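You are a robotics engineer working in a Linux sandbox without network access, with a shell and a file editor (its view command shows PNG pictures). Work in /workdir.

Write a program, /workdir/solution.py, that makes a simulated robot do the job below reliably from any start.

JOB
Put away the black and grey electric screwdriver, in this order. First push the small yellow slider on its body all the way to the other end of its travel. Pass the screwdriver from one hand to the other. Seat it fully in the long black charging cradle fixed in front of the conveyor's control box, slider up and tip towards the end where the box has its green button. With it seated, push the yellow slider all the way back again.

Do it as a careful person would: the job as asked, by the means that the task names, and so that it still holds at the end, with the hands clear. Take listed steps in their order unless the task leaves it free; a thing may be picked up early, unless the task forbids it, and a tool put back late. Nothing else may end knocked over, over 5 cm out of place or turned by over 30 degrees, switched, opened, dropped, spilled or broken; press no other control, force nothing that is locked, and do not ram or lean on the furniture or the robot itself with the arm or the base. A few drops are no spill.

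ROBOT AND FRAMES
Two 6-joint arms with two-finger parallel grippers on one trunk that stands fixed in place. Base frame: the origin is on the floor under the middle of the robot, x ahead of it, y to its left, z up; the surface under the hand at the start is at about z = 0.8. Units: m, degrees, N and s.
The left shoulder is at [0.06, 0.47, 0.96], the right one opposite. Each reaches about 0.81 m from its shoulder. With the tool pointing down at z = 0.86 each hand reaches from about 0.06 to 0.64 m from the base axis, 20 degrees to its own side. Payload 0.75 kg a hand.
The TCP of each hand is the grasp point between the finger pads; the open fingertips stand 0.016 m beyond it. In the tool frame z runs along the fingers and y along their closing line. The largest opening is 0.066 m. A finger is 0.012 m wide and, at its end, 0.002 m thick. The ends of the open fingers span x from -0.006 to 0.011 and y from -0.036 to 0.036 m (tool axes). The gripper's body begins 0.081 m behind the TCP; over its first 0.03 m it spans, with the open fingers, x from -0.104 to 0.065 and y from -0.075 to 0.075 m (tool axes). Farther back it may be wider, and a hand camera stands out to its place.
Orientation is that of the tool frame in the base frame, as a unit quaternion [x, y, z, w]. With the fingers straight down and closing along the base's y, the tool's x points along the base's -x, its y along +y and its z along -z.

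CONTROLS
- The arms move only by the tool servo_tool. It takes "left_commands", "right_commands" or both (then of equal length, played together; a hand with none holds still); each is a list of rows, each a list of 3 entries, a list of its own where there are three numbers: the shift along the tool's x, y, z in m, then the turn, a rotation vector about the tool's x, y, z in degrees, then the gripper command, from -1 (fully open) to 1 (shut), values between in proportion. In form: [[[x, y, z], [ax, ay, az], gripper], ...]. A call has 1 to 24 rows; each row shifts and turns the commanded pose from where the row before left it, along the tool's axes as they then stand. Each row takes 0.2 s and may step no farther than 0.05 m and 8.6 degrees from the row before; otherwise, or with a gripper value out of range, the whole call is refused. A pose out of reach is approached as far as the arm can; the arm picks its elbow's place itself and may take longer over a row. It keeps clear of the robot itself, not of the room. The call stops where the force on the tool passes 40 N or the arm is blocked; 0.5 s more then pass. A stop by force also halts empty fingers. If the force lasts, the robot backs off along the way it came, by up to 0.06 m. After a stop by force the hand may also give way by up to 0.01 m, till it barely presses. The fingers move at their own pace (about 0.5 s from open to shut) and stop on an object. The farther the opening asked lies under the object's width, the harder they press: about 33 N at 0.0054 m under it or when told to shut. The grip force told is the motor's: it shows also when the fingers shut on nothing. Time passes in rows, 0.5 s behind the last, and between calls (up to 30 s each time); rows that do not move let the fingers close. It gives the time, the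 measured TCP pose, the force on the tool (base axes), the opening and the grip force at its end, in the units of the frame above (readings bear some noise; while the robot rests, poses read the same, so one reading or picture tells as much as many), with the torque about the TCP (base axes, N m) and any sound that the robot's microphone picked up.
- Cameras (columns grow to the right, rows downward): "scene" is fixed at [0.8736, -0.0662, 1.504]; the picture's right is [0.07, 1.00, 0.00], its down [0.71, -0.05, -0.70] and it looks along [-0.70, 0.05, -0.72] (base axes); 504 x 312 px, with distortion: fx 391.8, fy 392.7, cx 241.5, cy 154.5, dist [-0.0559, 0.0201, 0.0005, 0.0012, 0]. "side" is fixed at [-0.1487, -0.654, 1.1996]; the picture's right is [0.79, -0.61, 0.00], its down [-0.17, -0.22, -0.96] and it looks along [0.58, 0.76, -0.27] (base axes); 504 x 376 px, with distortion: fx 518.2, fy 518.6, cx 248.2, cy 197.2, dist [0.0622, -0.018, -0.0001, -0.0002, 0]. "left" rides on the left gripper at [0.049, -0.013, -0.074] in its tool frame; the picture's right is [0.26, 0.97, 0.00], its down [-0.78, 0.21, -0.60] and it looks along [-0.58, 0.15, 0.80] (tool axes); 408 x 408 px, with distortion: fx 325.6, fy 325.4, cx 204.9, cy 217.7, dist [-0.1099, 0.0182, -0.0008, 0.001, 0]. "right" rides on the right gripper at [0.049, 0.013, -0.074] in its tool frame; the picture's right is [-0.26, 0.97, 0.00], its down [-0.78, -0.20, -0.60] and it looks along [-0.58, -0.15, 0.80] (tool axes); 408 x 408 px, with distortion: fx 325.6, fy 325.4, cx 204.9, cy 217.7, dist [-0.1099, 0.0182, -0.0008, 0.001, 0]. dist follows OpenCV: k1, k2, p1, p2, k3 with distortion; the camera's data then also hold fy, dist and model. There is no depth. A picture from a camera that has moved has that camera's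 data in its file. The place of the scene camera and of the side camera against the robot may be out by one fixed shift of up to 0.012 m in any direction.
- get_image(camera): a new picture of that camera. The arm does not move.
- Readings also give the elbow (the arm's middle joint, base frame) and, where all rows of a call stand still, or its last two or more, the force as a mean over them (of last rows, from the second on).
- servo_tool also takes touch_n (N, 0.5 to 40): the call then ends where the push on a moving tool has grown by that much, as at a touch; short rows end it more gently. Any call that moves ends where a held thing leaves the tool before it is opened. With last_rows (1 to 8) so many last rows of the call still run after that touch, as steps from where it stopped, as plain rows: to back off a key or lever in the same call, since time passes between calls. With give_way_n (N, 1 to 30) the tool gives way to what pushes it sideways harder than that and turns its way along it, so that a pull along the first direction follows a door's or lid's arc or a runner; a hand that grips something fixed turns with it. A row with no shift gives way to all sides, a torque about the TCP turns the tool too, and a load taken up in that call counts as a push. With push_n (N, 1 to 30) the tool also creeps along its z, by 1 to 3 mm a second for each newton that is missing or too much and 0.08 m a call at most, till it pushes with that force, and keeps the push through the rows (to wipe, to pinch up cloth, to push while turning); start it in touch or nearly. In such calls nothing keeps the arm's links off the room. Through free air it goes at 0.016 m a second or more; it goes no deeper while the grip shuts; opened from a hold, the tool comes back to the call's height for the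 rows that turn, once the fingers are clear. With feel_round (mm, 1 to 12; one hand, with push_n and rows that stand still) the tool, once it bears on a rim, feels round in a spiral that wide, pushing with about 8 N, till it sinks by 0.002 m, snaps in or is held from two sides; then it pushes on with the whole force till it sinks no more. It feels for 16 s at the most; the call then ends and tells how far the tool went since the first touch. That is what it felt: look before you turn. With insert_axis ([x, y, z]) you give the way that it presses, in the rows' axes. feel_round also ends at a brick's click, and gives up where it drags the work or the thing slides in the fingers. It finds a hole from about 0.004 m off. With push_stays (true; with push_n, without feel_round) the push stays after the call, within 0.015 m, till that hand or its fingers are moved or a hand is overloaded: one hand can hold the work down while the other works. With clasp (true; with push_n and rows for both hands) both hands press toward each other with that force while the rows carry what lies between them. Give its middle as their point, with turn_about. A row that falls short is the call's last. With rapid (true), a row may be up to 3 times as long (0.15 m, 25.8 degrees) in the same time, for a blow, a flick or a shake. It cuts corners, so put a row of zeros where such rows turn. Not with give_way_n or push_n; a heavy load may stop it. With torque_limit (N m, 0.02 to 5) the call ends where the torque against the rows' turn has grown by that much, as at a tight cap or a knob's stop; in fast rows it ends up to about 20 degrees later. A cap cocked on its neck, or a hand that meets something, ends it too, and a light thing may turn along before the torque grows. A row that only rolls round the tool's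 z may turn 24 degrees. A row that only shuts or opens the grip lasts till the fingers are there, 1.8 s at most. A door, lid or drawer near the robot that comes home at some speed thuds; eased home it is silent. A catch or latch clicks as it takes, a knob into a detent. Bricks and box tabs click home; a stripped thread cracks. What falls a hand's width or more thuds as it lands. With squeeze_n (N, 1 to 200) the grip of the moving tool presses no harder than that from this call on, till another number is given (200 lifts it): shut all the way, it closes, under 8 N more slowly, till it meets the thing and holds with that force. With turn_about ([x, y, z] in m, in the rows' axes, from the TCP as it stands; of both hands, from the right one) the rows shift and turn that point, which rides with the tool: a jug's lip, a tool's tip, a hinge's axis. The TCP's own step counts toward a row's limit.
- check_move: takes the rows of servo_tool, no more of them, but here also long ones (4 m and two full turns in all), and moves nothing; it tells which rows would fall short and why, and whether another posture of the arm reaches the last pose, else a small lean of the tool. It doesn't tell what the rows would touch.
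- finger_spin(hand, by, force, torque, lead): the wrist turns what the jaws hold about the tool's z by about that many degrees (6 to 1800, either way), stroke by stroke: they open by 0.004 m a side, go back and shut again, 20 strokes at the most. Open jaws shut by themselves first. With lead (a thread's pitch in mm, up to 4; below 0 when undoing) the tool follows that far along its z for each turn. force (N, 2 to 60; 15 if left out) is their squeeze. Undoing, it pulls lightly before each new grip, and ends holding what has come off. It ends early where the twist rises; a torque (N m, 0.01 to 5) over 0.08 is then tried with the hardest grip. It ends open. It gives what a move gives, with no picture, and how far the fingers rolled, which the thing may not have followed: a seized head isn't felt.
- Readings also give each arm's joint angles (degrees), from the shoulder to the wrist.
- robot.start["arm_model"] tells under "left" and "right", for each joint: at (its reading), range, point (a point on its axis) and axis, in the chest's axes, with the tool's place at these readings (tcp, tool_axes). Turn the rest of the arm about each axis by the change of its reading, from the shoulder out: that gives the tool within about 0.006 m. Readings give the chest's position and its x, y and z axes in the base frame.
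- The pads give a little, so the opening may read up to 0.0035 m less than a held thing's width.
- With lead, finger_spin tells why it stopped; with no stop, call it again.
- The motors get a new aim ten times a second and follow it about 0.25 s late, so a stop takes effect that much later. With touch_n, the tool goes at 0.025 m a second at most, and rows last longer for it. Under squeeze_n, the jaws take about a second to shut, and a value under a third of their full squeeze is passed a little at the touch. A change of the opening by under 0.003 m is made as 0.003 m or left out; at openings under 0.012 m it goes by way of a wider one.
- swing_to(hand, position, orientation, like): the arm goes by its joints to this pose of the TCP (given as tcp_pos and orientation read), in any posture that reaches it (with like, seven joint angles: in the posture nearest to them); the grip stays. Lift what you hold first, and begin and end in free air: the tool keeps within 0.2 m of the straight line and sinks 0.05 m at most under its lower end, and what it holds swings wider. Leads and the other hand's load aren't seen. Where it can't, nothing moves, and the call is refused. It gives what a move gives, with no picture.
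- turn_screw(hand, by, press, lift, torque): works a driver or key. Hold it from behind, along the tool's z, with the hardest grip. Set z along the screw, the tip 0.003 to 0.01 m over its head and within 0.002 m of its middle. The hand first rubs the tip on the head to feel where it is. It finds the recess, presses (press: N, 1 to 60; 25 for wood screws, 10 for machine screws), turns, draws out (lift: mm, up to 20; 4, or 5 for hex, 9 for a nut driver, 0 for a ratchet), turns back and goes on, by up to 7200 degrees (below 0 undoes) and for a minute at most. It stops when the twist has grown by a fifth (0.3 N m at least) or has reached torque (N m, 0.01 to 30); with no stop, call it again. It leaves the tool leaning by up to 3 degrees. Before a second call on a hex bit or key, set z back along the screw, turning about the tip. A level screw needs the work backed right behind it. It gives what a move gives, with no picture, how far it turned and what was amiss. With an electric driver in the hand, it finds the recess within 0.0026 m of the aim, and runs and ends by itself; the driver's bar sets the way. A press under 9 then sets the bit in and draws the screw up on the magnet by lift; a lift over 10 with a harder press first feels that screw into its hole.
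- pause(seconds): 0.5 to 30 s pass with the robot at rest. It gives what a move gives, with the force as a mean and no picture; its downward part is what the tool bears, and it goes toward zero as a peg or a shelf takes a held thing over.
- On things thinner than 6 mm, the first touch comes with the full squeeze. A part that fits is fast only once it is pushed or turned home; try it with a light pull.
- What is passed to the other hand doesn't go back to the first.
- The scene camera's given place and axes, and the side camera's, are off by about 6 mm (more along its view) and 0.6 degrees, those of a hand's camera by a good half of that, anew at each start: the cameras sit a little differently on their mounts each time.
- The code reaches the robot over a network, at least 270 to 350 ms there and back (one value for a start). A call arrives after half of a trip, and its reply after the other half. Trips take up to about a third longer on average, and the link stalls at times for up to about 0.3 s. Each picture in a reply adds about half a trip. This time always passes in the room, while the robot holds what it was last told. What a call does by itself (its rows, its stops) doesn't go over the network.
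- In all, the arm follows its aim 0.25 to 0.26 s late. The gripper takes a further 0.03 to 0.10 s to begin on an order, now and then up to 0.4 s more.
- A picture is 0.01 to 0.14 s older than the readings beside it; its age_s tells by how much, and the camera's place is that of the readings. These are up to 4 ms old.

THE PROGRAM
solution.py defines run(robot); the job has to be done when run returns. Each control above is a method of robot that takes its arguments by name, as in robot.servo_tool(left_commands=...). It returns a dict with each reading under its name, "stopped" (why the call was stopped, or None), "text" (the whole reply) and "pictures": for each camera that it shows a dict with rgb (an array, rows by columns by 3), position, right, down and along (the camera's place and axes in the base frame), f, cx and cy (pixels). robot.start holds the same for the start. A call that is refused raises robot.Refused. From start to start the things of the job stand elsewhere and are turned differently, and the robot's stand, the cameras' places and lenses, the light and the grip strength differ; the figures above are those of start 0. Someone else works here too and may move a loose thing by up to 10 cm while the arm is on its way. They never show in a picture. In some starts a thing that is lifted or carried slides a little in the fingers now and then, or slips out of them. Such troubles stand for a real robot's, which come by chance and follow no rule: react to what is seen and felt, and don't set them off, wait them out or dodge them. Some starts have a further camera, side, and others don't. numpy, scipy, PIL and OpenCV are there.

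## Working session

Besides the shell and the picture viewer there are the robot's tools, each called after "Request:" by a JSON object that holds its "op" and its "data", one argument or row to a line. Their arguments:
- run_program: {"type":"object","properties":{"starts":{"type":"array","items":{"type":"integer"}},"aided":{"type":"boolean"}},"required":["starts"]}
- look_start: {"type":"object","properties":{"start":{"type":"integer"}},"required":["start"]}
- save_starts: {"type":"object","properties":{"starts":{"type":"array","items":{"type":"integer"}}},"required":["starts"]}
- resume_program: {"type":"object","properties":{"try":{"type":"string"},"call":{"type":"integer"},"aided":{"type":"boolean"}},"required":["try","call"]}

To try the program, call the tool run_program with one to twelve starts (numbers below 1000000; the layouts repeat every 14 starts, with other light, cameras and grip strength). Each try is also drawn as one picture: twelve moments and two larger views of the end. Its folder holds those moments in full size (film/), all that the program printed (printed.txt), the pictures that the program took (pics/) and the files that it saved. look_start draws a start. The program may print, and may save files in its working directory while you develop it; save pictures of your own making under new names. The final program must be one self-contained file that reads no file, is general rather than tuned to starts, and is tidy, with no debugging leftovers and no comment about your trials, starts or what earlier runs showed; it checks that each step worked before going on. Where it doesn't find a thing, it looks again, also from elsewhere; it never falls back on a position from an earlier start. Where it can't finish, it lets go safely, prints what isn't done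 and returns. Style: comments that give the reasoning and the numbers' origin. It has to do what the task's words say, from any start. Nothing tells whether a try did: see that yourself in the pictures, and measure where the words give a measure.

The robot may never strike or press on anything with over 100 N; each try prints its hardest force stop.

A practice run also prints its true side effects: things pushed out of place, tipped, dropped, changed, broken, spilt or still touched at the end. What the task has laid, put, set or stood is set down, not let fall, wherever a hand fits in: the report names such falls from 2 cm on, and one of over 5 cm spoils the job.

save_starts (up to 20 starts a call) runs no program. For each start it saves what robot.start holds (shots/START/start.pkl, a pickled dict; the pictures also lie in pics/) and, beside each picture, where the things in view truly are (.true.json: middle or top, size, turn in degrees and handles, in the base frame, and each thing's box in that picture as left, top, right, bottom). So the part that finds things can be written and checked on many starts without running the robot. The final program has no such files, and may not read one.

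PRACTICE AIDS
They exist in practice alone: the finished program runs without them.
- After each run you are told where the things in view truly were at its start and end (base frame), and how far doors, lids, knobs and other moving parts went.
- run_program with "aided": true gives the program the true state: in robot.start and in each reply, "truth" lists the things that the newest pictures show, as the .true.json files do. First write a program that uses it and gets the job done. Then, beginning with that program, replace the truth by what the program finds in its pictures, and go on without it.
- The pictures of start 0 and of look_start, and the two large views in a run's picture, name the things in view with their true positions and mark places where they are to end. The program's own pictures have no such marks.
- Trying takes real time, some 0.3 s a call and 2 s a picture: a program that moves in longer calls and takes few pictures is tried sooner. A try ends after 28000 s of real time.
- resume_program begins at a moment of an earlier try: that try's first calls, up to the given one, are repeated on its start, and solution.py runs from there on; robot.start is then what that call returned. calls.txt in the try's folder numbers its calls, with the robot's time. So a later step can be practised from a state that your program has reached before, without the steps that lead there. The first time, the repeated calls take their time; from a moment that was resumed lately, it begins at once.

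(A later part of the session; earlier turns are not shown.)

View /workdir/view/a.png

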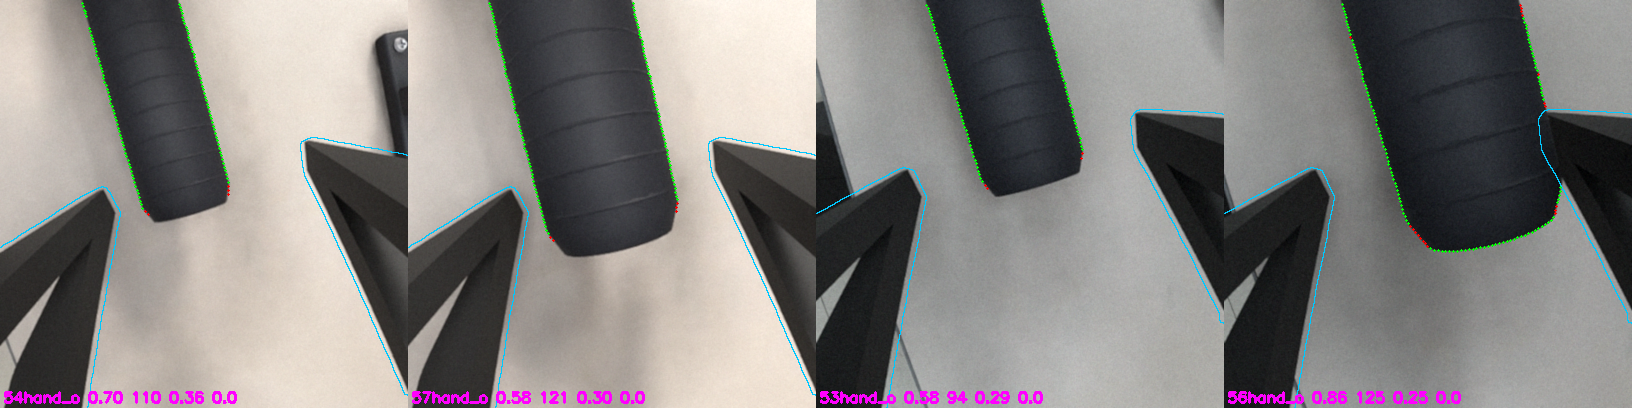

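```bash
cd /workdir/dev && cat build.sh && wc -l src/*.py devlog.py && cat src/1_base.py src/2_vision.py
```

```text
#!/bin/sh
cd /workdir/dev; cat src/[1-4]*.py devlog.py > ../solution.py; cd ..; python -c "import solution"
  109 src/1_base.py
  394 src/2_vision.py
  206 src/3_arm.py
  304 src/4_job.py
   41 devlog.py
 1054 total
"""Put the electric screwdriver away in its charging cradle."""
import cv2
import numpy as np
from scipy.ndimage import gaussian_filter1d
from scipy.spatial.transform import Rotation

X, Y, Z = np.eye(3)
TABLE = 0.8
RADIUS = 0.019
REAR, SEAM, SHOULDER, NOSE, TIP = -0.092, 0.006, 0.064, 0.092, 0.143
SLIDER_FRONT, TRAVEL = 0.037, 0.009
SLIDER_REAR = SLIDER_FRONT - TRAVEL
SLIDER_HALF, SLIDER_TOP = 0.0047, 0.0243
OPEN = 0.066
WRIST = 0.2
FINGERTIP = np.array([0.003, 0.0, 0.016])


class Trouble(Exception):
    """A step could not be done."""


# ---------------------------------------------------------------- geometry

def norm(v):
    return np.linalg.norm(v, axis=-1)


def unit(v):
    return v / np.maximum(np.linalg.norm(v, axis=-1, keepdims=True), 1e-12)


def ramp(value, zero, one):
    """A soft threshold: 0 at `zero`, 1 at `one`."""
    return np.clip((value - zero) / (one - zero), 0, 1)


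def frame(rotation, place):
    pose = np.eye(4)
    pose[:3, :3], pose[:3, 3] = rotation, place
    return pose


def shift(vector):
    return frame(np.eye(3), vector)


def turn(axis, degrees):
    return nudge(np.r_[0, 0, 0, np.radians(degrees) * axis])


def nudge(six):
    """The pose made of a shift (m) and a rotation vector (rad)."""
    return frame(cv2.Rodrigues(np.array(six[3:6], float))[0], six[:3])


def six_of(pose):
    return np.r_[pose[:3, 3], Rotation.from_matrix(pose[:3, :3]).as_rotvec()]


def inv(pose):
    return frame(pose[:3, :3].T, -pose[:3, :3].T @ pose[:3, 3])


def at(pose, points):
    return np.asarray(points) @ pose[:3, :3].T + pose[:3, 3]


def square(axes):
    """The rotation nearest to three rounded axes."""
    u, _, v = np.linalg.svd(np.column_stack(axes))
    return u @ v


def heading(vector):
    return np.degrees(np.arctan2(vector[1], vector[0]))


def wrap(degrees):
    return (degrees + 180) % 360 - 180


def upright(pose):
    """The pose turned about its x axis until its z points as nearly up as it can."""
    across = unit(np.cross(Z, pose[:3, 0]))
    return frame(np.column_stack([pose[:3, 0], across, np.cross(pose[:3, 0], across)]), pose[:3, 3])


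def roll_of(pose):
    return np.degrees(np.arctan2(pose[2, 1], pose[2, 2]))


def slope_of(pose):
    return np.degrees(np.arcsin(np.clip(pose[2, 0], -1, 1)))


def box(xs, ys, zs):
    return np.array([[x, y, z] for x in xs for y in ys for z in zs])


def rings(*stations):
    """Points round the x axis at each (x, radius)."""
    angle = np.linspace(0, 2 * np.pi, 48, endpoint=False)
    return np.vstack([np.column_stack([x + 0 * angle, r * np.sin(angle), r * np.cos(angle)]) for x, r in stations])


def jacobian(function, x):
    here = function(x)
    return here, np.column_stack([(function(x + step) - here) / 1e-6 for step in np.eye(len(x)) * 1e-6])


# ---------------------------------------------------------------- pictures

GREY, WARM, BLUE, DARK, HOUSING = range(5)


class Picture:
    def __init__(self, data, gain=None):
        self.data = data
        self.pose = frame(square([data["right"], data["down"], data["along"]]), data["position"])
        self.focal = np.array([data["f"], data.get("fy", data["f"])])
        self.centre = np.array([data["cx"], data["cy"]])
        self.dist = np.array(data.get("dist", np.zeros(5)), float)
        rgb = cv2.GaussianBlur(np.asarray(data["rgb"], np.float32), (0, 0), 0.7)
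        self.free = np.ones(rgb.shape[:2], np.uint8)
        self.murky = np.zeros_like(self.free)
        self.gain = self.white_balance(rgb) if gain is None else gain
        self.rgb = rgb * self.gain
        r, g, b = cv2.split(self.rgb)
        grey = (r + g + b) / 3
        warm = cv2.GaussianBlur(r - b, (0, 0), 0.7)
        housing = ramp(-warm, 0.06, 0.12) * ramp(-warm / (grey + 0.02), 0.12, 0.22)
        dark = ramp(grey, 0.55, 0.38) * (1 - housing)
        self.layers = np.dstack([grey, warm, b - 0.3 * r, dark, housing]).astype(np.float32)

    def white_balance(self, rgb):
        uv = self.project(at(inv(self.pose), box(np.arange(0.28, 0.5, 0.01), np.arange(-0.3, 0.5, 0.01), [TABLE])))
        colours = sample(rgb, uv[self.shows(uv)])
        if len(colours) < 30 or np.percentile(colours.mean(1), 85) < 110:
            colours = rgb[::8, ::8].reshape(-1, 3)
        light = colours[colours.mean(1) >= 0.85 * np.percentile(colours.mean(1), 90)]
        return (np.array([1.04, 1.0, 0.96]) / np.median(light, 0)).astype(np.float32)

    def project(self, points):
        xy = points[..., :2] / np.maximum(points[..., 2:], 1e-3)
        x, y = xy[..., 0], xy[..., 1]
        k1, k2, p1, p2, k3 = self.dist
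        r2 = np.minimum(x * x + y * y, 1.5)
        radial = 1 + r2 * (k1 + r2 * (k2 + r2 * k3))
        bent = np.stack([x * radial + 2 * p1 * x * y + p2 * (r2 + 2 * x * x),
                         y * radial + 2 * p2 * x * y + p1 * (r2 + 2 * y * y)], -1)
        return bent * self.focal + self.centre

    def ray(self, uv):
        xy = (np.asarray(uv, float) - self.centre) / self.focal
        return unit(np.r_[cv2.undistortPoints(xy.reshape(1, 1, 2), np.eye(3), self.dist).ravel(), 1])

    def on_level(self, uv, height):
        way = self.pose[:3, :3] @ self.ray(uv)
        return self.pose[:3, 3] + way * (height - self.pose[2, 3]) / min(way[2], -0.02)

    def shows(self, uv):
        size = np.array(self.free.shape[::-1])
        inside = ((uv > 3) & (uv < size - 4)).all(-1)
        cell = np.clip(np.rint(uv), 0, size - 1).astype(int)
        return inside & (self.free[cell[..., 1], cell[..., 0]] > 0)

    def cover(self, solids, margin):
        mask = np.zeros_like(self.free)
        for solid in solids:
            uv = self.project(outline(solid, np.eye(4), 0.03)[0])
            if len(uv) > 2:
                cv2.fillPoly(mask, [np.rint(np.clip(uv, -5000, 5000)).astype(np.int32)], 1)
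        return cv2.dilate(mask, cv2.getStructuringElement(cv2.MORPH_ELLIPSE, (2 * margin + 1,) * 2))


def sample(image, uv):
    u = np.clip(uv[..., 0], 0, image.shape[1] - 1.001)
    v = np.clip(uv[..., 1], 0, image.shape[0] - 1.001)
    col, row = u.astype(int), v.astype(int)
    u, v = (u - col, v - row) if image.ndim == 2 else ((u - col)[..., None], (v - row)[..., None])
    return ((image[row, col] * (1 - u) + image[row, col + 1] * u) * (1 - v)
            + (image[row + 1, col] * (1 - u) + image[row + 1, col + 1] * u) * v)


def blobs(mask, least):
    _, _, stats, centres = cv2.connectedComponentsWithStats(mask.astype(np.uint8))
    return [(centre, stat[4]) for centre, stat in zip(centres[1:], stats[1:]) if stat[4] >= least]


def outline(solid, pose, step=0.012):
    seen = at(pose, solid)
    ahead = seen[:, 2] > 0.012
    if ahead.sum() < 3:
        return np.zeros((0, 3)), np.zeros((0, 3))
    solid, seen = solid[ahead], seen[ahead]
    flat = (seen[:, :2] / seen[:, 2:]).astype(np.float32)
    hull = cv2.convexHull(flat, returnPoints=False)[:, 0]
    hull = np.r_[hull, hull[0]]
    length = np.r_[0, np.cumsum(norm(np.diff(flat[hull], axis=0).astype(float)))]
    marks = np.arange(0, length[-1] - 1e-9, step)
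    side = np.searchsorted(length, marks, "right") - 1
    a, b = hull[side], hull[side + 1]
    part = (marks - length[side]) / (length[side + 1] - length[side])
    part = part / seen[b, 2] / (part / seen[b, 2] + (1 - part) / seen[a, 2])
    return solid[a] + (solid[b] - solid[a]) * part[:, None], unit(solid[b] - solid[a])


def find_edges(picture, pose, points, tangents, cues, reach):
    uv = picture.project(at(pose, points))
    normal = unit(picture.project(at(pose, points + 1e-4 * tangents)) - uv)[:, ::-1] * [1, -1]
    steps = np.arange(-reach - 2, reach + 2.1, 0.5)
    line = uv[:, None] + normal[:, None] * steps[:, None]
    along = (normal[:, ::-1] * [1, -1])[:, None]
    values = sum(sample(picture.layers, line + k * along) for k in (-1.3, 0, 1.3)) / 3
    slope = 2 * gaussian_filter1d(values, 2, axis=1, order=1)
    rise = np.max([weight * slope[..., layer] for layer, weight in cues], 0)
    crest = (rise >= np.roll(rise, 1, 1)) & (rise >= np.roll(rise, -1, 1)) & picture.shows(line)
    best = (rise * crest * (1 - 0.3 * np.abs(steps) / reach))[:, 3:-3].argmax(1) + 3
    before, peak, after = (rise[np.arange(len(uv)), best + k] for k in (-1, 0, 1))
    offset = steps[best] + 0.25 * (before - after) / np.minimum(before - 2 * peak + after, -1e-9)
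    shown = picture.shows(uv)
    good = shown & (peak > 0.014) & (peak >= np.maximum(before, after))
    return points[good], (uv + normal * offset[:, None])[good], normal[good], shown.sum()


class Fit:
    def __init__(self, picture, guess, spread, match, reaches):
        x = np.zeros(6)
        prior = np.diag(np.asarray(spread, float) ** -2)
        self.pose, self.support, self.count, self.weight = guess, 0.0, 0, prior
        for reach in reaches:
            groups = match(guess @ nudge(x), reach)
            points, found, normal = (np.vstack([group[k] for group in groups]) for k in range(3))
            if len(points) < 12:
                return

            def misses(six):
                return ((picture.project(at(guess @ nudge(six), points)) - found) * normal).sum(1)

            for _ in range(5):
                miss, slope = jacobian(misses, x)
                trust = 1 / (1 + (4 * miss / reach) ** 2) / max(1, reach / 4) ** 2
                weight = slope.T @ (slope * trust[:, None])
                x -= np.linalg.solve(weight + prior, slope.T @ (trust * miss) + prior @ x)
        self.pose = guess @ nudge(x)
        self.weight = weight
        self.found, self.miss = found, misses(x)
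        self.count = int((np.abs(self.miss) < 1.0).sum())
        self.support = self.count / sum(group[3] for group in groups)


# ---------------------------------------------------------------- the fingers

def finger_solids(width):
    corners = np.array([[-0.0015, -0.0003, 0.016], [0.008, -0.0003, 0.016], [0.008, 0.0022, 0.016],
                        [0.0205, 0.024, -0.04], [-0.0206, 0.024, -0.04], [-0.031, 0.0075, -0.07],
                        [0.0, 0.036, -0.07]])
    return [(corners + Y * width / 2) * [1, side, 1] for side in (-1, 1)]


def finger_edges(width):
    edges = [([0.007, -0.00025, 0.016], [-0.0015, -0.00025, 0.016], 7),
             ([-0.0015, -0.00025, 0.016], [-0.01376, 0.003, -0.02], 14),
             ([0.01248, 0.00988, -0.004], [0.0081, 0.00213, 0.016], 12)]
    points, tangents = [], []
    for side in (-1, 1):
        for start, end, count in edges:
            start, end = (np.array([start, end]) + Y * width / 2) * [1, side, 1]
            points += [start + (end - start) * part for part in np.linspace(0.15, 0.85, count)]
            tangents += [unit(start - end) * side] * count
    return np.array(points), np.array(tangents)


def fit_mount(picture, mount, width):
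    points, tangents = finger_edges(width)
    tool = inv(mount)
    normal = unit(picture.project(at(tool, points + 1e-4 * tangents)) - picture.project(at(tool, points)))
    normal = normal[:, ::-1] * [1, -1]
    across = np.arange(-0.009, 0.0091, 0.00075)
    tries = box(across, across, [-0.008, -0.004, 0, 0.004, 0.008])
    uv = picture.project(at(tool, points) + tries[:, None])
    level = np.log(picture.layers[..., GREY] + 0.05)
    score = np.minimum(sample(level, uv + 3 * normal) - sample(level, uv - 3 * normal), 0.6).sum(1)
    return Fit(picture, shift(tries[score.argmax()]) @ tool, [0.004] * 3 + [0.006] * 3,
               lambda pose, reach: [find_edges(picture, pose, points, tangents, [(GREY, 0.5)], reach)], (8, 4, 3))


# ---------------------------------------------------------------- the screwdriver

HANDLE = rings((REAR, 0.0173), (-0.0865, RADIUS), (SEAM, RADIUS))
BARREL = rings((SEAM, 0.0188), (0.0545, 0.0188), (SHOULDER, 0.0172))
WHOLE = np.vstack([HANDLE, BARREL, rings((0.085, 0.014), (TIP, 0.003))])
SLIDER = box([-SLIDER_HALF, SLIDER_HALF], [-SLIDER_HALF, SLIDER_HALF], [0.0186, SLIDER_TOP])


def driver_likeness(picture, centres, axes):
    def look(layer, stations, sides):
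        middle = centres[:, None] + axes[:, None] * np.array(stations)[:, None]
        across = unit(np.cross(axes[:, None], middle))
        facing = np.cross(axes[:, None], across)
        uv = picture.project(np.concatenate(
            [middle + side * across + facing * np.sqrt(max(RADIUS ** 2 - side ** 2, 0)) for side in sides], 1))
        return np.where(picture.shows(uv), sample(picture.layers[..., layer], uv), 0.5).mean(1)

    grip, barrel = [-0.085, -0.065, -0.045, -0.025, -0.012, -0.002], [0.012, 0.02, 0.046, 0.058]
    within, beside = [-0.014, 0, 0.014], [-0.025, 0.025]
    return (2 * look(DARK, grip, within) + 3 * look(HOUSING, barrel, within) - look(DARK, grip + barrel, beside)
            - look(HOUSING, barrel, beside) - look(HOUSING, [0.074, 0.082], within)
            - 0.5 * look(DARK, [0.074, 0.082], [0])) / 5


def spot_driver(picture, floor=TABLE):
    best = (0.0, None)
    to_camera = inv(picture.pose)
    mask = cv2.morphologyEx(((picture.layers[..., HOUSING] > 0.5) & (picture.free > 0)).astype(np.uint8),
                            cv2.MORPH_CLOSE, np.ones((5, 5)))
    for uv, area in blobs(mask, 12):
        seed = picture.on_level(uv, floor + RADIUS)
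        seen = at(to_camera, seed)
        if not (0.12 < seed[0] < 0.72 and abs(seed[1]) < 0.62 and 2e-4 < area * (seen[2] / picture.focal[0]) ** 2 < 8e-3):
            continue
        yaw, along, across = box(np.radians(np.arange(0, 360, 5)), np.arange(0.015, 0.056, 0.008), [-0.006, 0, 0.006]).T
        axes = np.column_stack([np.cos(yaw), np.sin(yaw), 0 * yaw]) @ to_camera[:3, :3].T
        for deeper in (0, -0.02, 0.02):
            centres = (seen + deeper * unit(seen) - axes * along[:, None]
                       + np.cross(to_camera[:3, 2], axes) * across[:, None])
            score = driver_likeness(picture, centres, axes)
            k = score.argmax()
            if score[k] > best[0]:
                best = (score[k], shift(at(picture.pose, centres[k])) @ turn(Z, np.degrees(yaw[k])))
    return best


def match_driver(picture, pose, reach):
    rough = reach > 6
    points, tangents = outline(HANDLE, pose)
    keep = (points[:, 0] < SEAM - 0.002) & (sample(picture.murky, picture.project(at(pose, points))) < 0.5)
    groups = [find_edges(picture, pose, points[keep], tangents[keep], [(DARK, -0.2)] if rough else [(GREY, 0.5)], reach)]
    points, tangents = outline(BARREL, pose)
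    keep = (points[:, 0] > SEAM + 0.002) & (points[:, 0] < SHOULDER - 0.002)
    groups.append(find_edges(picture, pose, points[keep], tangents[keep],
                             [(HOUSING, -0.2)] if rough else [(GREY, 0.5), (WARM, 1)], reach))
    eye = inv(pose)[:3, 3]
    for station, radius, cues in ((SEAM, RADIUS, [(HOUSING, 0.2)] if rough else [(BLUE, 0.7)]),
                                  (SHOULDER, 0.0172, [(HOUSING, -0.2)] if rough else [(WARM, 1)])):
        points = rings((station, radius))
        outward = unit(points * [0, 1, 1])
        keep = (outward * unit(eye - points)).sum(1) > 0.2
        groups.append(find_edges(picture, pose, points[keep], np.cross(X, outward[keep]), cues, reach))
    return groups


def fit_slider(picture, pose):
    yellow = picture.layers[..., WARM] * (picture.rgb[..., 1] > 0.5 * picture.rgb[..., 0])
    near = picture.cover([at(pose, rings((0.02, 0.027), (0.045, 0.027)))], 1) > 0
    peak = (yellow * near).max()
    if peak < 0.35:
        return None
    uv, area = max(blobs(near & (yellow > 0.4 * peak), 1), key=lambda blob: blob[1])

    def shape(x):
        corners = picture.project(at(pose @ nudge([x[0], 0, 0, x[1], 0, 0]), SLIDER))
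        moments = cv2.moments(cv2.convexHull(corners.astype(np.float32)))
        return np.array([moments["m10"], moments["m01"]]) / moments["m00"] - uv, moments["m00"]

    eye = inv(pose)[:3, 3]
    x = np.array([SLIDER_FRONT - TRAVEL / 2, np.arctan2(-eye[1], eye[2])])
    for _ in range(10):
        miss = shape(x)[0]
        slope = np.column_stack([(shape(x + step)[0] - miss) / norm(step) for step in np.diag([3e-4, 0.015])])
        x -= np.clip(np.linalg.lstsq(slope, miss, rcond=None)[0], [-0.005, -0.3], [0.005, 0.3])
    miss, expected = shape(x)
    if norm(miss) > 1.5 or not 0.7 < area / expected < 1.35:
        return None
    return x[0], np.degrees(x[1]), area / expected


def fit_driver(picture, guess, spread=(0.015, 0.015, 0.015, 0.001, 0.08, 0.1)):
    way = unit(at(guess, 0.02 * X))
    across = unit(np.cross(guess[:3, 0], way))
    along, aside, swung = box(np.arange(-0.016, 0.0161, 0.004), np.arange(-0.015, 0.0151, 0.003),
                              np.arange(-0.15, 0.151, 0.05)).T
    axes = unit(guess[:3, 0] + swung[:, None] * across)
    centres = guess[:3, 3] + along[:, None] * guess[:3, 0] + aside[:, None] * across
    k = (driver_likeness(picture, centres, axes) - np.hypot(along, aside) - 0.1 * np.abs(swung)).argmax()
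    guess = frame(cv2.Rodrigues(np.cross(guess[:3, 0], axes[k]))[0] @ guess[:3, :3], centres[k])
    fit = Fit(picture, guess, spread, lambda pose, reach: match_driver(picture, pose, reach), (16, 12, 8, 5, 3, 3))
    fit.likeness = driver_likeness(picture, fit.pose[None, :3, 3], fit.pose[None, :3, 0])[0]
    slider = fit_slider(picture, fit.pose)
    fit.slider = None
    fit.area = 0
    if slider:
        fit.slider, roll, fit.area = slider
        fit.pose = fit.pose @ turn(X, roll)
        both = np.kron(np.eye(2), turn(X, roll)[:3, :3])
        fit.weight = both.T @ fit.weight @ both
    fit.sure = fit.count > 35 and fit.support > (0.4 if slider else 0.6)
    return fit


# ---------------------------------------------------------------- the cradle

PLATE_ENDS, PLATE_SIDE, PLATE_HEIGHT = np.array([-0.1244, 0.0744]), 0.0297, 0.012
PLATE = np.vstack([box(PLATE_ENDS, [-PLATE_SIDE, PLATE_SIDE], [-0.0099, -0.0017]),
                   box([-0.1226, 0.0726], [-0.0279, 0.0279], [-PLATE_HEIGHT, 0])])
POSTS = [box([x - 0.008, x + 0.008], [0.0205 * side, 0.029 * side], [0, 0.02])
         for x in (-0.0745, 0.035) for side in (-1, 1)]
END_WALL = box([-0.108, -0.102], [-0.021, 0.021], [0, 0.026])
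SCREWS = box([-0.1161, 0.0658], [-0.0217, 0.0217], [0.001])
CONTACTS = box([-0.0649], [-0.007, 0.007], [0.0004])


def cradle_likeness(picture, centres, axes, up):
    sideways = np.cross(up, axes)

    def dark(points):
        uv = picture.project(centres[:, None] + axes[:, None] * points[:, :1] + sideways[:, None] * points[:, 1:2]
                             + up * points[:, 2:])
        return np.where(picture.shows(uv), sample(ramp(picture.layers[..., GREY], 0.55, 0.4), uv), 0.5).mean(1)

    length = np.linspace(PLATE_ENDS[0] + 0.005, PLATE_ENDS[1] - 0.005, 10)
    ends = np.array(PLATE_ENDS)
    return (0.7 * (dark(box(length, [-0.024, 0, 0.024], [0])) - dark(box(length, [-0.039, 0.039], [-0.006])))
            + 0.3 * (dark(box(ends + [0.005, -0.005], [-0.01, 0.01], [0]))
                     - dark(box(ends - [0.01, -0.01], [-0.02, 0, 0.02], [-0.006]))))


def spot_cradle(picture):
    r, g, b = cv2.split(picture.rgb)
    to_camera = inv(picture.pose)

    def buttons(mask):
        places = []
        for uv, area in blobs(cv2.morphologyEx(mask.astype(np.uint8), cv2.MORPH_OPEN, np.ones((3, 3))), 15):
            place = picture.on_level(uv, TABLE + 0.067)
            if 1.5e-4 < area * (at(to_camera, place)[2] / picture.focal[0]) ** 2 < 1e-3:
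                places.append(place)
        return places

    best = (0.0, None)
    for green in buttons((g > 1.6 * r) & (g > 1.3 * b) & (g > 0.35)):
        for red in buttons((r > 1.8 * g) & (r > 1.8 * b) & (r > 0.45)):
            if not 0.035 < norm(green - red) < 0.06:
                continue
            way = unit(green - red)
            front = np.cross(Z, way) * np.sign(np.cross(Z, way) @ -green)
            along, out, swung = box(np.arange(-0.04, 0.041, 0.004), np.arange(0.047, 0.1, 0.004),
                                    np.radians(np.arange(-8, 8.1, 2))).T
            centres = green - 0.055 * Z + along[:, None] * way + out[:, None] * front
            axes = unit(way + swung[:, None] * front)
            score = cradle_likeness(picture, at(to_camera, centres), axes @ to_camera[:3, :3].T, to_camera[:3, 2])
            k = score.argmax()
            if score[k] > best[0]:
                best = (score[k], shift(centres[k]) @ turn(Z, heading(axes[k])))
    return best


def find_dots(picture, pose, points, layer, size, reach):
    used, found = [], []
    uvs = picture.project(at(pose, points))
    shown = picture.shows(uvs)
    for point, uv in zip(points[shown], uvs[shown]):
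        sigma = max(0.8, 0.25 * size * picture.focal[0] / at(pose, point)[2])
        half = int(reach + 4 * sigma + 2)
        patch = cv2.getRectSubPix(picture.layers[..., layer].copy(), (2 * half + 1,) * 2, tuple(map(float, uv)))
        disc = cv2.getStructuringElement(cv2.MORPH_ELLIPSE, (2 * int(2.5 * sigma + 1) + 1,) * 2)
        patch = cv2.GaussianBlur(cv2.morphologyEx(patch, cv2.MORPH_TOPHAT, disc), (0, 0), sigma)
        inner = patch[half - reach:half + reach + 1, half - reach:half + reach + 1]
        row, col = np.array(np.unravel_index(inner.argmax(), inner.shape)) + half - reach
        near = patch[row - 1:row + 2, col - 1:col + 2]
        if near[1, 1] > 0.06 and near[1, 1] == near.max():
            fine = [0.5 * (a - c) / min(a - 2 * b + c, -1e-9) for a, b, c in (near[1], near[:, 1])]
            used.append(point)
            found.append(uv + [col - half, row - half] + fine)
    return (np.repeat(np.reshape(used, (-1, 3)), 6, 0), np.repeat(np.reshape(found, (-1, 2)), 6, 0),
            np.tile(np.eye(2), (3 * len(used), 1)), 6 * shown.sum())


def match_cradle(picture, pose, reach):
    free = picture.free
    picture.free = free & (1 - picture.cover([at(pose, solid) for solid in POSTS + [END_WALL]], 3))
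    points, tangents = outline(PLATE, pose, 0.02)
    straight = ((np.abs(points[:, 1]) < PLATE_SIDE - 0.006)
                | ((np.abs(points[:, :1] - PLATE_ENDS).min(1) > 0.006)
                   & ((points[:, 1] < 0) | (np.abs(points[:, 0] + 0.02) > 0.025))))
    groups = [find_edges(picture, pose, points[straight], tangents[straight], [(GREY, 0.5)], reach)]
    if reach < 10:
        groups += [find_dots(picture, pose, SCREWS, GREY, 0.006, reach),
                   find_dots(picture, pose, CONTACTS, WARM, 0.004, reach)]
    picture.free = free
    return groups


def fit_cradle(picture, guess):
    span = np.arange(-0.032, 0.0321, 0.004)
    along, aside, swung = box(span, span, np.radians(np.arange(-9, 9.1, 3))).T
    centres = np.vstack([at(guess, np.column_stack([along, aside, 0 * along + up])) for up in (-0.012, 0, 0.012)])
    axes = np.tile(unit(guess[:3, 0] + swung[:, None] * guess[:3, 1]), (3, 1))
    k = cradle_likeness(picture, centres, axes, guess[:3, 2]).argmax()
    guess = frame(np.column_stack([axes[k], np.cross(guess[:3, 2], axes[k]), guess[:3, 2]]), centres[k])
    return Fit(picture, guess, (0.015, 0.015, 0.015, 0.06, 0.06, 0.08),
               lambda pose, reach: match_cradle(picture, pose, reach), (18, 14, 9, 6, 4, 3, 3))
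```

```bash
cd /workdir/dev && cat src/3_arm.py
```

```text
# ---------------------------------------------------------------- the arms

JOINTS = [0, 1, 3, 4, 5, 6]     # of the seven angles read, the third stands for no real joint


def trail(joints, way):
    """Degrees by which each joint trails its aim while it moves the given way.

    Measured on the arms as aim less reading. It is the gears' friction, which at the
    shoulder grows with the arm's weight on it, that is with the sine of its angle.
    """
    out = np.sin(np.radians(joints[1]))
    return np.where(way > 0, [0.12, 0.62, 0.2 + 0.4 * out, 0.12, 0.2, 0.15],
                    [-0.12, -1.0 - 1.5 * out, -0.55 + 0.4 * out, -0.12, -0.3, -0.15])


class Arm:
    """One arm, its gripper and its camera."""

    def __init__(self, robot, name):
        self.robot, self.name = robot, name
        start = robot.start
        model = start["arm_model"][name]
        chest = frame(square(start["chest axes"]), start["chest position"])
        self.zero = np.array(model["at"])[JOINTS]
        self.limits = np.array(model["range"])[JOINTS].T
        self.points = at(chest, model["point"])[JOINTS]
        self.axes = unit(np.array(model["axis"])[JOINTS] @ chest[:3, :3].T)
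        self.tool_at_zero = chest @ frame(square(model["tool_axes"]), model["tcp"])
        self.shoulder = self.points[0]
        self.side = np.sign(self.shoulder[1])
        self.lead = np.zeros(6)     # how far each joint's aim now lies ahead of the joint
        self.tilt = np.eye(3)       # turns the attitude that the motors tell into the true one
        self.grip = -1.0
        self.load = None            # the screwdriver's pose in the tool frame while it is held
        self.other = None
        self.joints = np.array(start[name + "_joint angles"])[JOINTS]
        self.read(start)
        self.lead[:] = 0
        picture = Picture(start["pictures"][name])
        self.gain = picture.gain
        self.mount = self.told_mount = inv(self.told) @ picture.pose
        self.mount_support = 0.0

    def read(self, reply):
        self.reply = reply
        self.width = reply[self.name + "_width"]
        self.stand_at(frame(Rotation.from_quat(reply[self.name + "_orientation"]).as_matrix(),
                            reply[self.name + "_tcp_pos"]), np.array(reply[self.name + "_joint angles"])[JOINTS])

    def stand_at(self, told, near):
        """Note a new reading. A joint that has moved trails its aim by the whole friction."""
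        joints = self.solve(told, near)     # finer than the angles read, which are rounded to 0.1
        went = joints - self.joints
        self.lead = np.where(np.abs(went) > 0.08, trail(joints, went), self.lead)
        self.told, self.joints = told, joints

    @property
    def pose(self):
        return frame(self.tilt @ self.told[:3, :3], self.told[:3, 3])

    def as_told(self, pose):
        return frame(self.tilt.T @ pose[:3, :3], pose[:3, 3])

    @property
    def holding(self):
        """The 38 mm body reads up to 3.5 mm less in the pads, and less again off its widest line."""
        return self.grip > 0.9 and 0.026 < self.width < 0.046

    def level_by(self, seen):
        """Learn the tool's true tilt from a thing that lies level, and give that thing's corrected pose.

        The readings are off by up to 6 degrees; a larger roll is the thing's own, and then only its axis counts.
        """
        relative = inv(self.pose) @ seen
        up = (seen if abs(roll_of(seen)) < 7 else upright(seen))[:3, 2]
        self.tilt = cv2.Rodrigues(np.cross(up, Z))[0] @ self.tilt
        return self.pose @ relative

    def forward(self, joints):
        """The tool's pose at these joint angles, and its Jacobian."""
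        rotation, place = np.eye(3), np.zeros(3)
        axes, points = [], []
        for axis, point, angle in zip(self.axes, self.points, np.radians(joints - self.zero)):
            axes.append(rotation @ axis)
            points.append(rotation @ point + place)
            rotation = rotation @ cv2.Rodrigues(axis * angle)[0]
            place = points[-1] - rotation @ point
        tool = frame(rotation, place) @ self.tool_at_zero
        return tool, np.hstack([np.cross(axes, tool[:3, 3] - np.array(points)), axes]).T

    def solve(self, goal, joints):
        """Joint angles for a told pose, by damped Newton steps from the given ones."""
        for _ in range(30):
            tool, slope = self.forward(joints)
            miss = np.r_[goal[:3, 3] - tool[:3, 3], cv2.Rodrigues(goal[:3, :3] @ tool[:3, :3].T)[0].ravel()]
            if norm(miss) < 2e-5:
                break
            step = np.linalg.solve(slope.T @ slope + 1e-4 * np.eye(6), slope.T @ miss)
            joints = joints + np.degrees(step) / max(1, 2 * np.abs(step).max())
        return joints

    def slack(self, joints):
        """Degrees to spare before a joint's end, a straight elbow or a straight wrist."""
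        return min((joints - self.limits[0]).min() - 3, (self.limits[1] - joints).min() - 3,
                   joints[2] - 34, joints[4] - 4)

    def posture(self, pose):
        """Joint angles for a pose with the elbow up and the wrist bent down, or None."""
        goal = self.as_told(pose)
        seed = np.array([-self.side * heading(at(goal, -WRIST * Z) - self.shoulder), 20, 75, 0, 75, 0])
        seed[5] = heading(self.forward(seed)[0][:3, :3].T @ goal[:3, 0]) * -self.side
        joints = wrap(self.solve(goal, seed))
        reached = norm(six_of(inv(goal) @ self.forward(joints)[0])) < 1e-3
        return joints if reached and self.slack(joints) > 0 else None

    def reaches(self, poses, spare):
        postures = (self.posture(pose) for pose in poses)
        return all(joints is not None and self.slack(joints) > spare for joints in postures)

    def plan(self, pose, speed):
        """Joint angles row by row along the straight way to a pose, speeding up and slowing down."""
        end = self.posture(pose)
        if end is None:
            raise Trouble(f"the {self.name} arm does not reach {np.round(pose[:3, 3], 3)}")
        way = six_of(inv(self.told) @ self.as_told(pose))
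        angle = max(np.degrees(norm(way[3:])), np.abs(end - self.joints).max())
        count = int(np.ceil(1.3 * max(norm(way[:3]) / (0.2 * speed), angle / min(6, 60 * speed), 1.5)))
        pace = np.minimum(np.minimum(np.arange(count), np.arange(count)[::-1]) + 0.5, 0.23 * count)
        parts = np.cumsum(pace) / pace.sum()
        path = [self.joints]
        for part in parts:
            path.append(self.solve(self.told @ nudge(part * way), path[-1]))
        if np.abs(path[-1] - end).max() > 1 or min(map(self.slack, path)) < -10:
            # The shortest turn runs into a joint's end, so the joints choose the attitudes on the way.
            trace("JOINTWAY", self.name, self.joints, end)
            path = [self.joints]
            for part in parts:
                joints = self.joints + part * (end - self.joints)
                straight = self.solve(frame(self.forward(joints)[0][:3, :3], at(self.told, part * way[:3])), joints)
                path.append(straight if self.slack(straight) > -10 else joints)

    def send(self, rows):
        for first in range(0, len(rows), 24):
            try:
                reply = self.robot.servo_tool(**{self.name + "_commands": rows[first:first + 24]})
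            except self.robot.Refused as refusal:
                raise Trouble(f"a move of the {self.name} arm was refused: {refusal}") from refusal
            self.read(reply)
            self.other.read(reply)
            if reply["stopped"]:
                self.lead[:] = 0    # a stop puts the aim back on the measured pose
                raise Trouble(reply["stopped"])

    def play(self, path):
        """Follow a path with each joint's aim ahead of it by that joint's friction."""
        lead = self.lead
        last, mark, rows = self.forward(path[0] + lead)[0], path[0], []
        for index, joints in enumerate(path[1:], 1):
            ahead = path[min(index + 3, len(path) - 1)] - mark
            moving = np.abs(ahead) > 0.06
            lead = np.where(moving, trail(joints, ahead), lead)
            mark = np.where(moving, joints, mark)
            tool = self.forward(joints + lead)[0]
            step = six_of(inv(last) @ tool)
            rows.append([step[:3].tolist(), np.degrees(step[3:]).tolist(), self.grip])
            last = tool
        self.send(rows + [[[0, 0, 0], [0, 0, 0], self.grip]])
        trace("play", self.name, len(rows), "dq", path[-1] - path[0], "short", (path[-1] - self.joints)[:3], "mm", 1000 * (self.forward(path[-1])[0] - self.told)[:3, 3], self.reply[self.name + "_wrist_force"], round(self.joints[2]))
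        stuck = np.abs(self.joints - path[0]) < 0.08
        wound = np.clip(lead + path[-1] - self.joints, trail(self.joints, -1), trail(self.joints, 1))
        self.lead = np.where(stuck, wound, lead)

    def move(self, pose, speed=0.15, within=np.inf):
        """Go to a pose, and correct what is left until it is `within` that distance.

        A correction that does not move the hand only presses it on something, so it is the last.
        """
        self.play(self.plan(pose, speed))
        for _ in range(4):
            before = self.pose
            if norm((pose - before)[:3, 3]) < within:
                break
            self.play(self.plan(pose, 0.03))
            if norm((self.pose - before)[:3, 3]) < 0.3 * norm((pose - before)[:3, 3]):
                break

    def set_fingers(self, width):
        self.grip, self.load = float(1 - 2 * width / OPEN), None
        self.send([[[0, 0, 0], [0, 0, 0], self.grip]] * 2)

    def look(self):
        """A picture from the hand's camera, with the fingers masked and the camera's true place."""
        picture = Picture(self.robot.get_image(camera=self.name)["pictures"][self.name], self.gain)
        self.stand_at(picture.pose @ inv(self.told_mount), self.joints)
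        if self.mount_support < 0.97 and self.width > OPEN - 0.001:
            fit = fit_mount(picture, self.mount, OPEN)
            if fit.support > max(self.mount_support, 0.5):
                self.mount, self.mount_support = inv(fit.pose), fit.support
                trace("mount", self.name, fit.support, 1000 * six_of(inv(self.told_mount) @ self.mount))
        picture.pose = self.pose @ self.mount
        picture.free = 1 - picture.cover([at(inv(self.mount), solid) for solid in finger_solids(self.width)], 4)
        return picture
```

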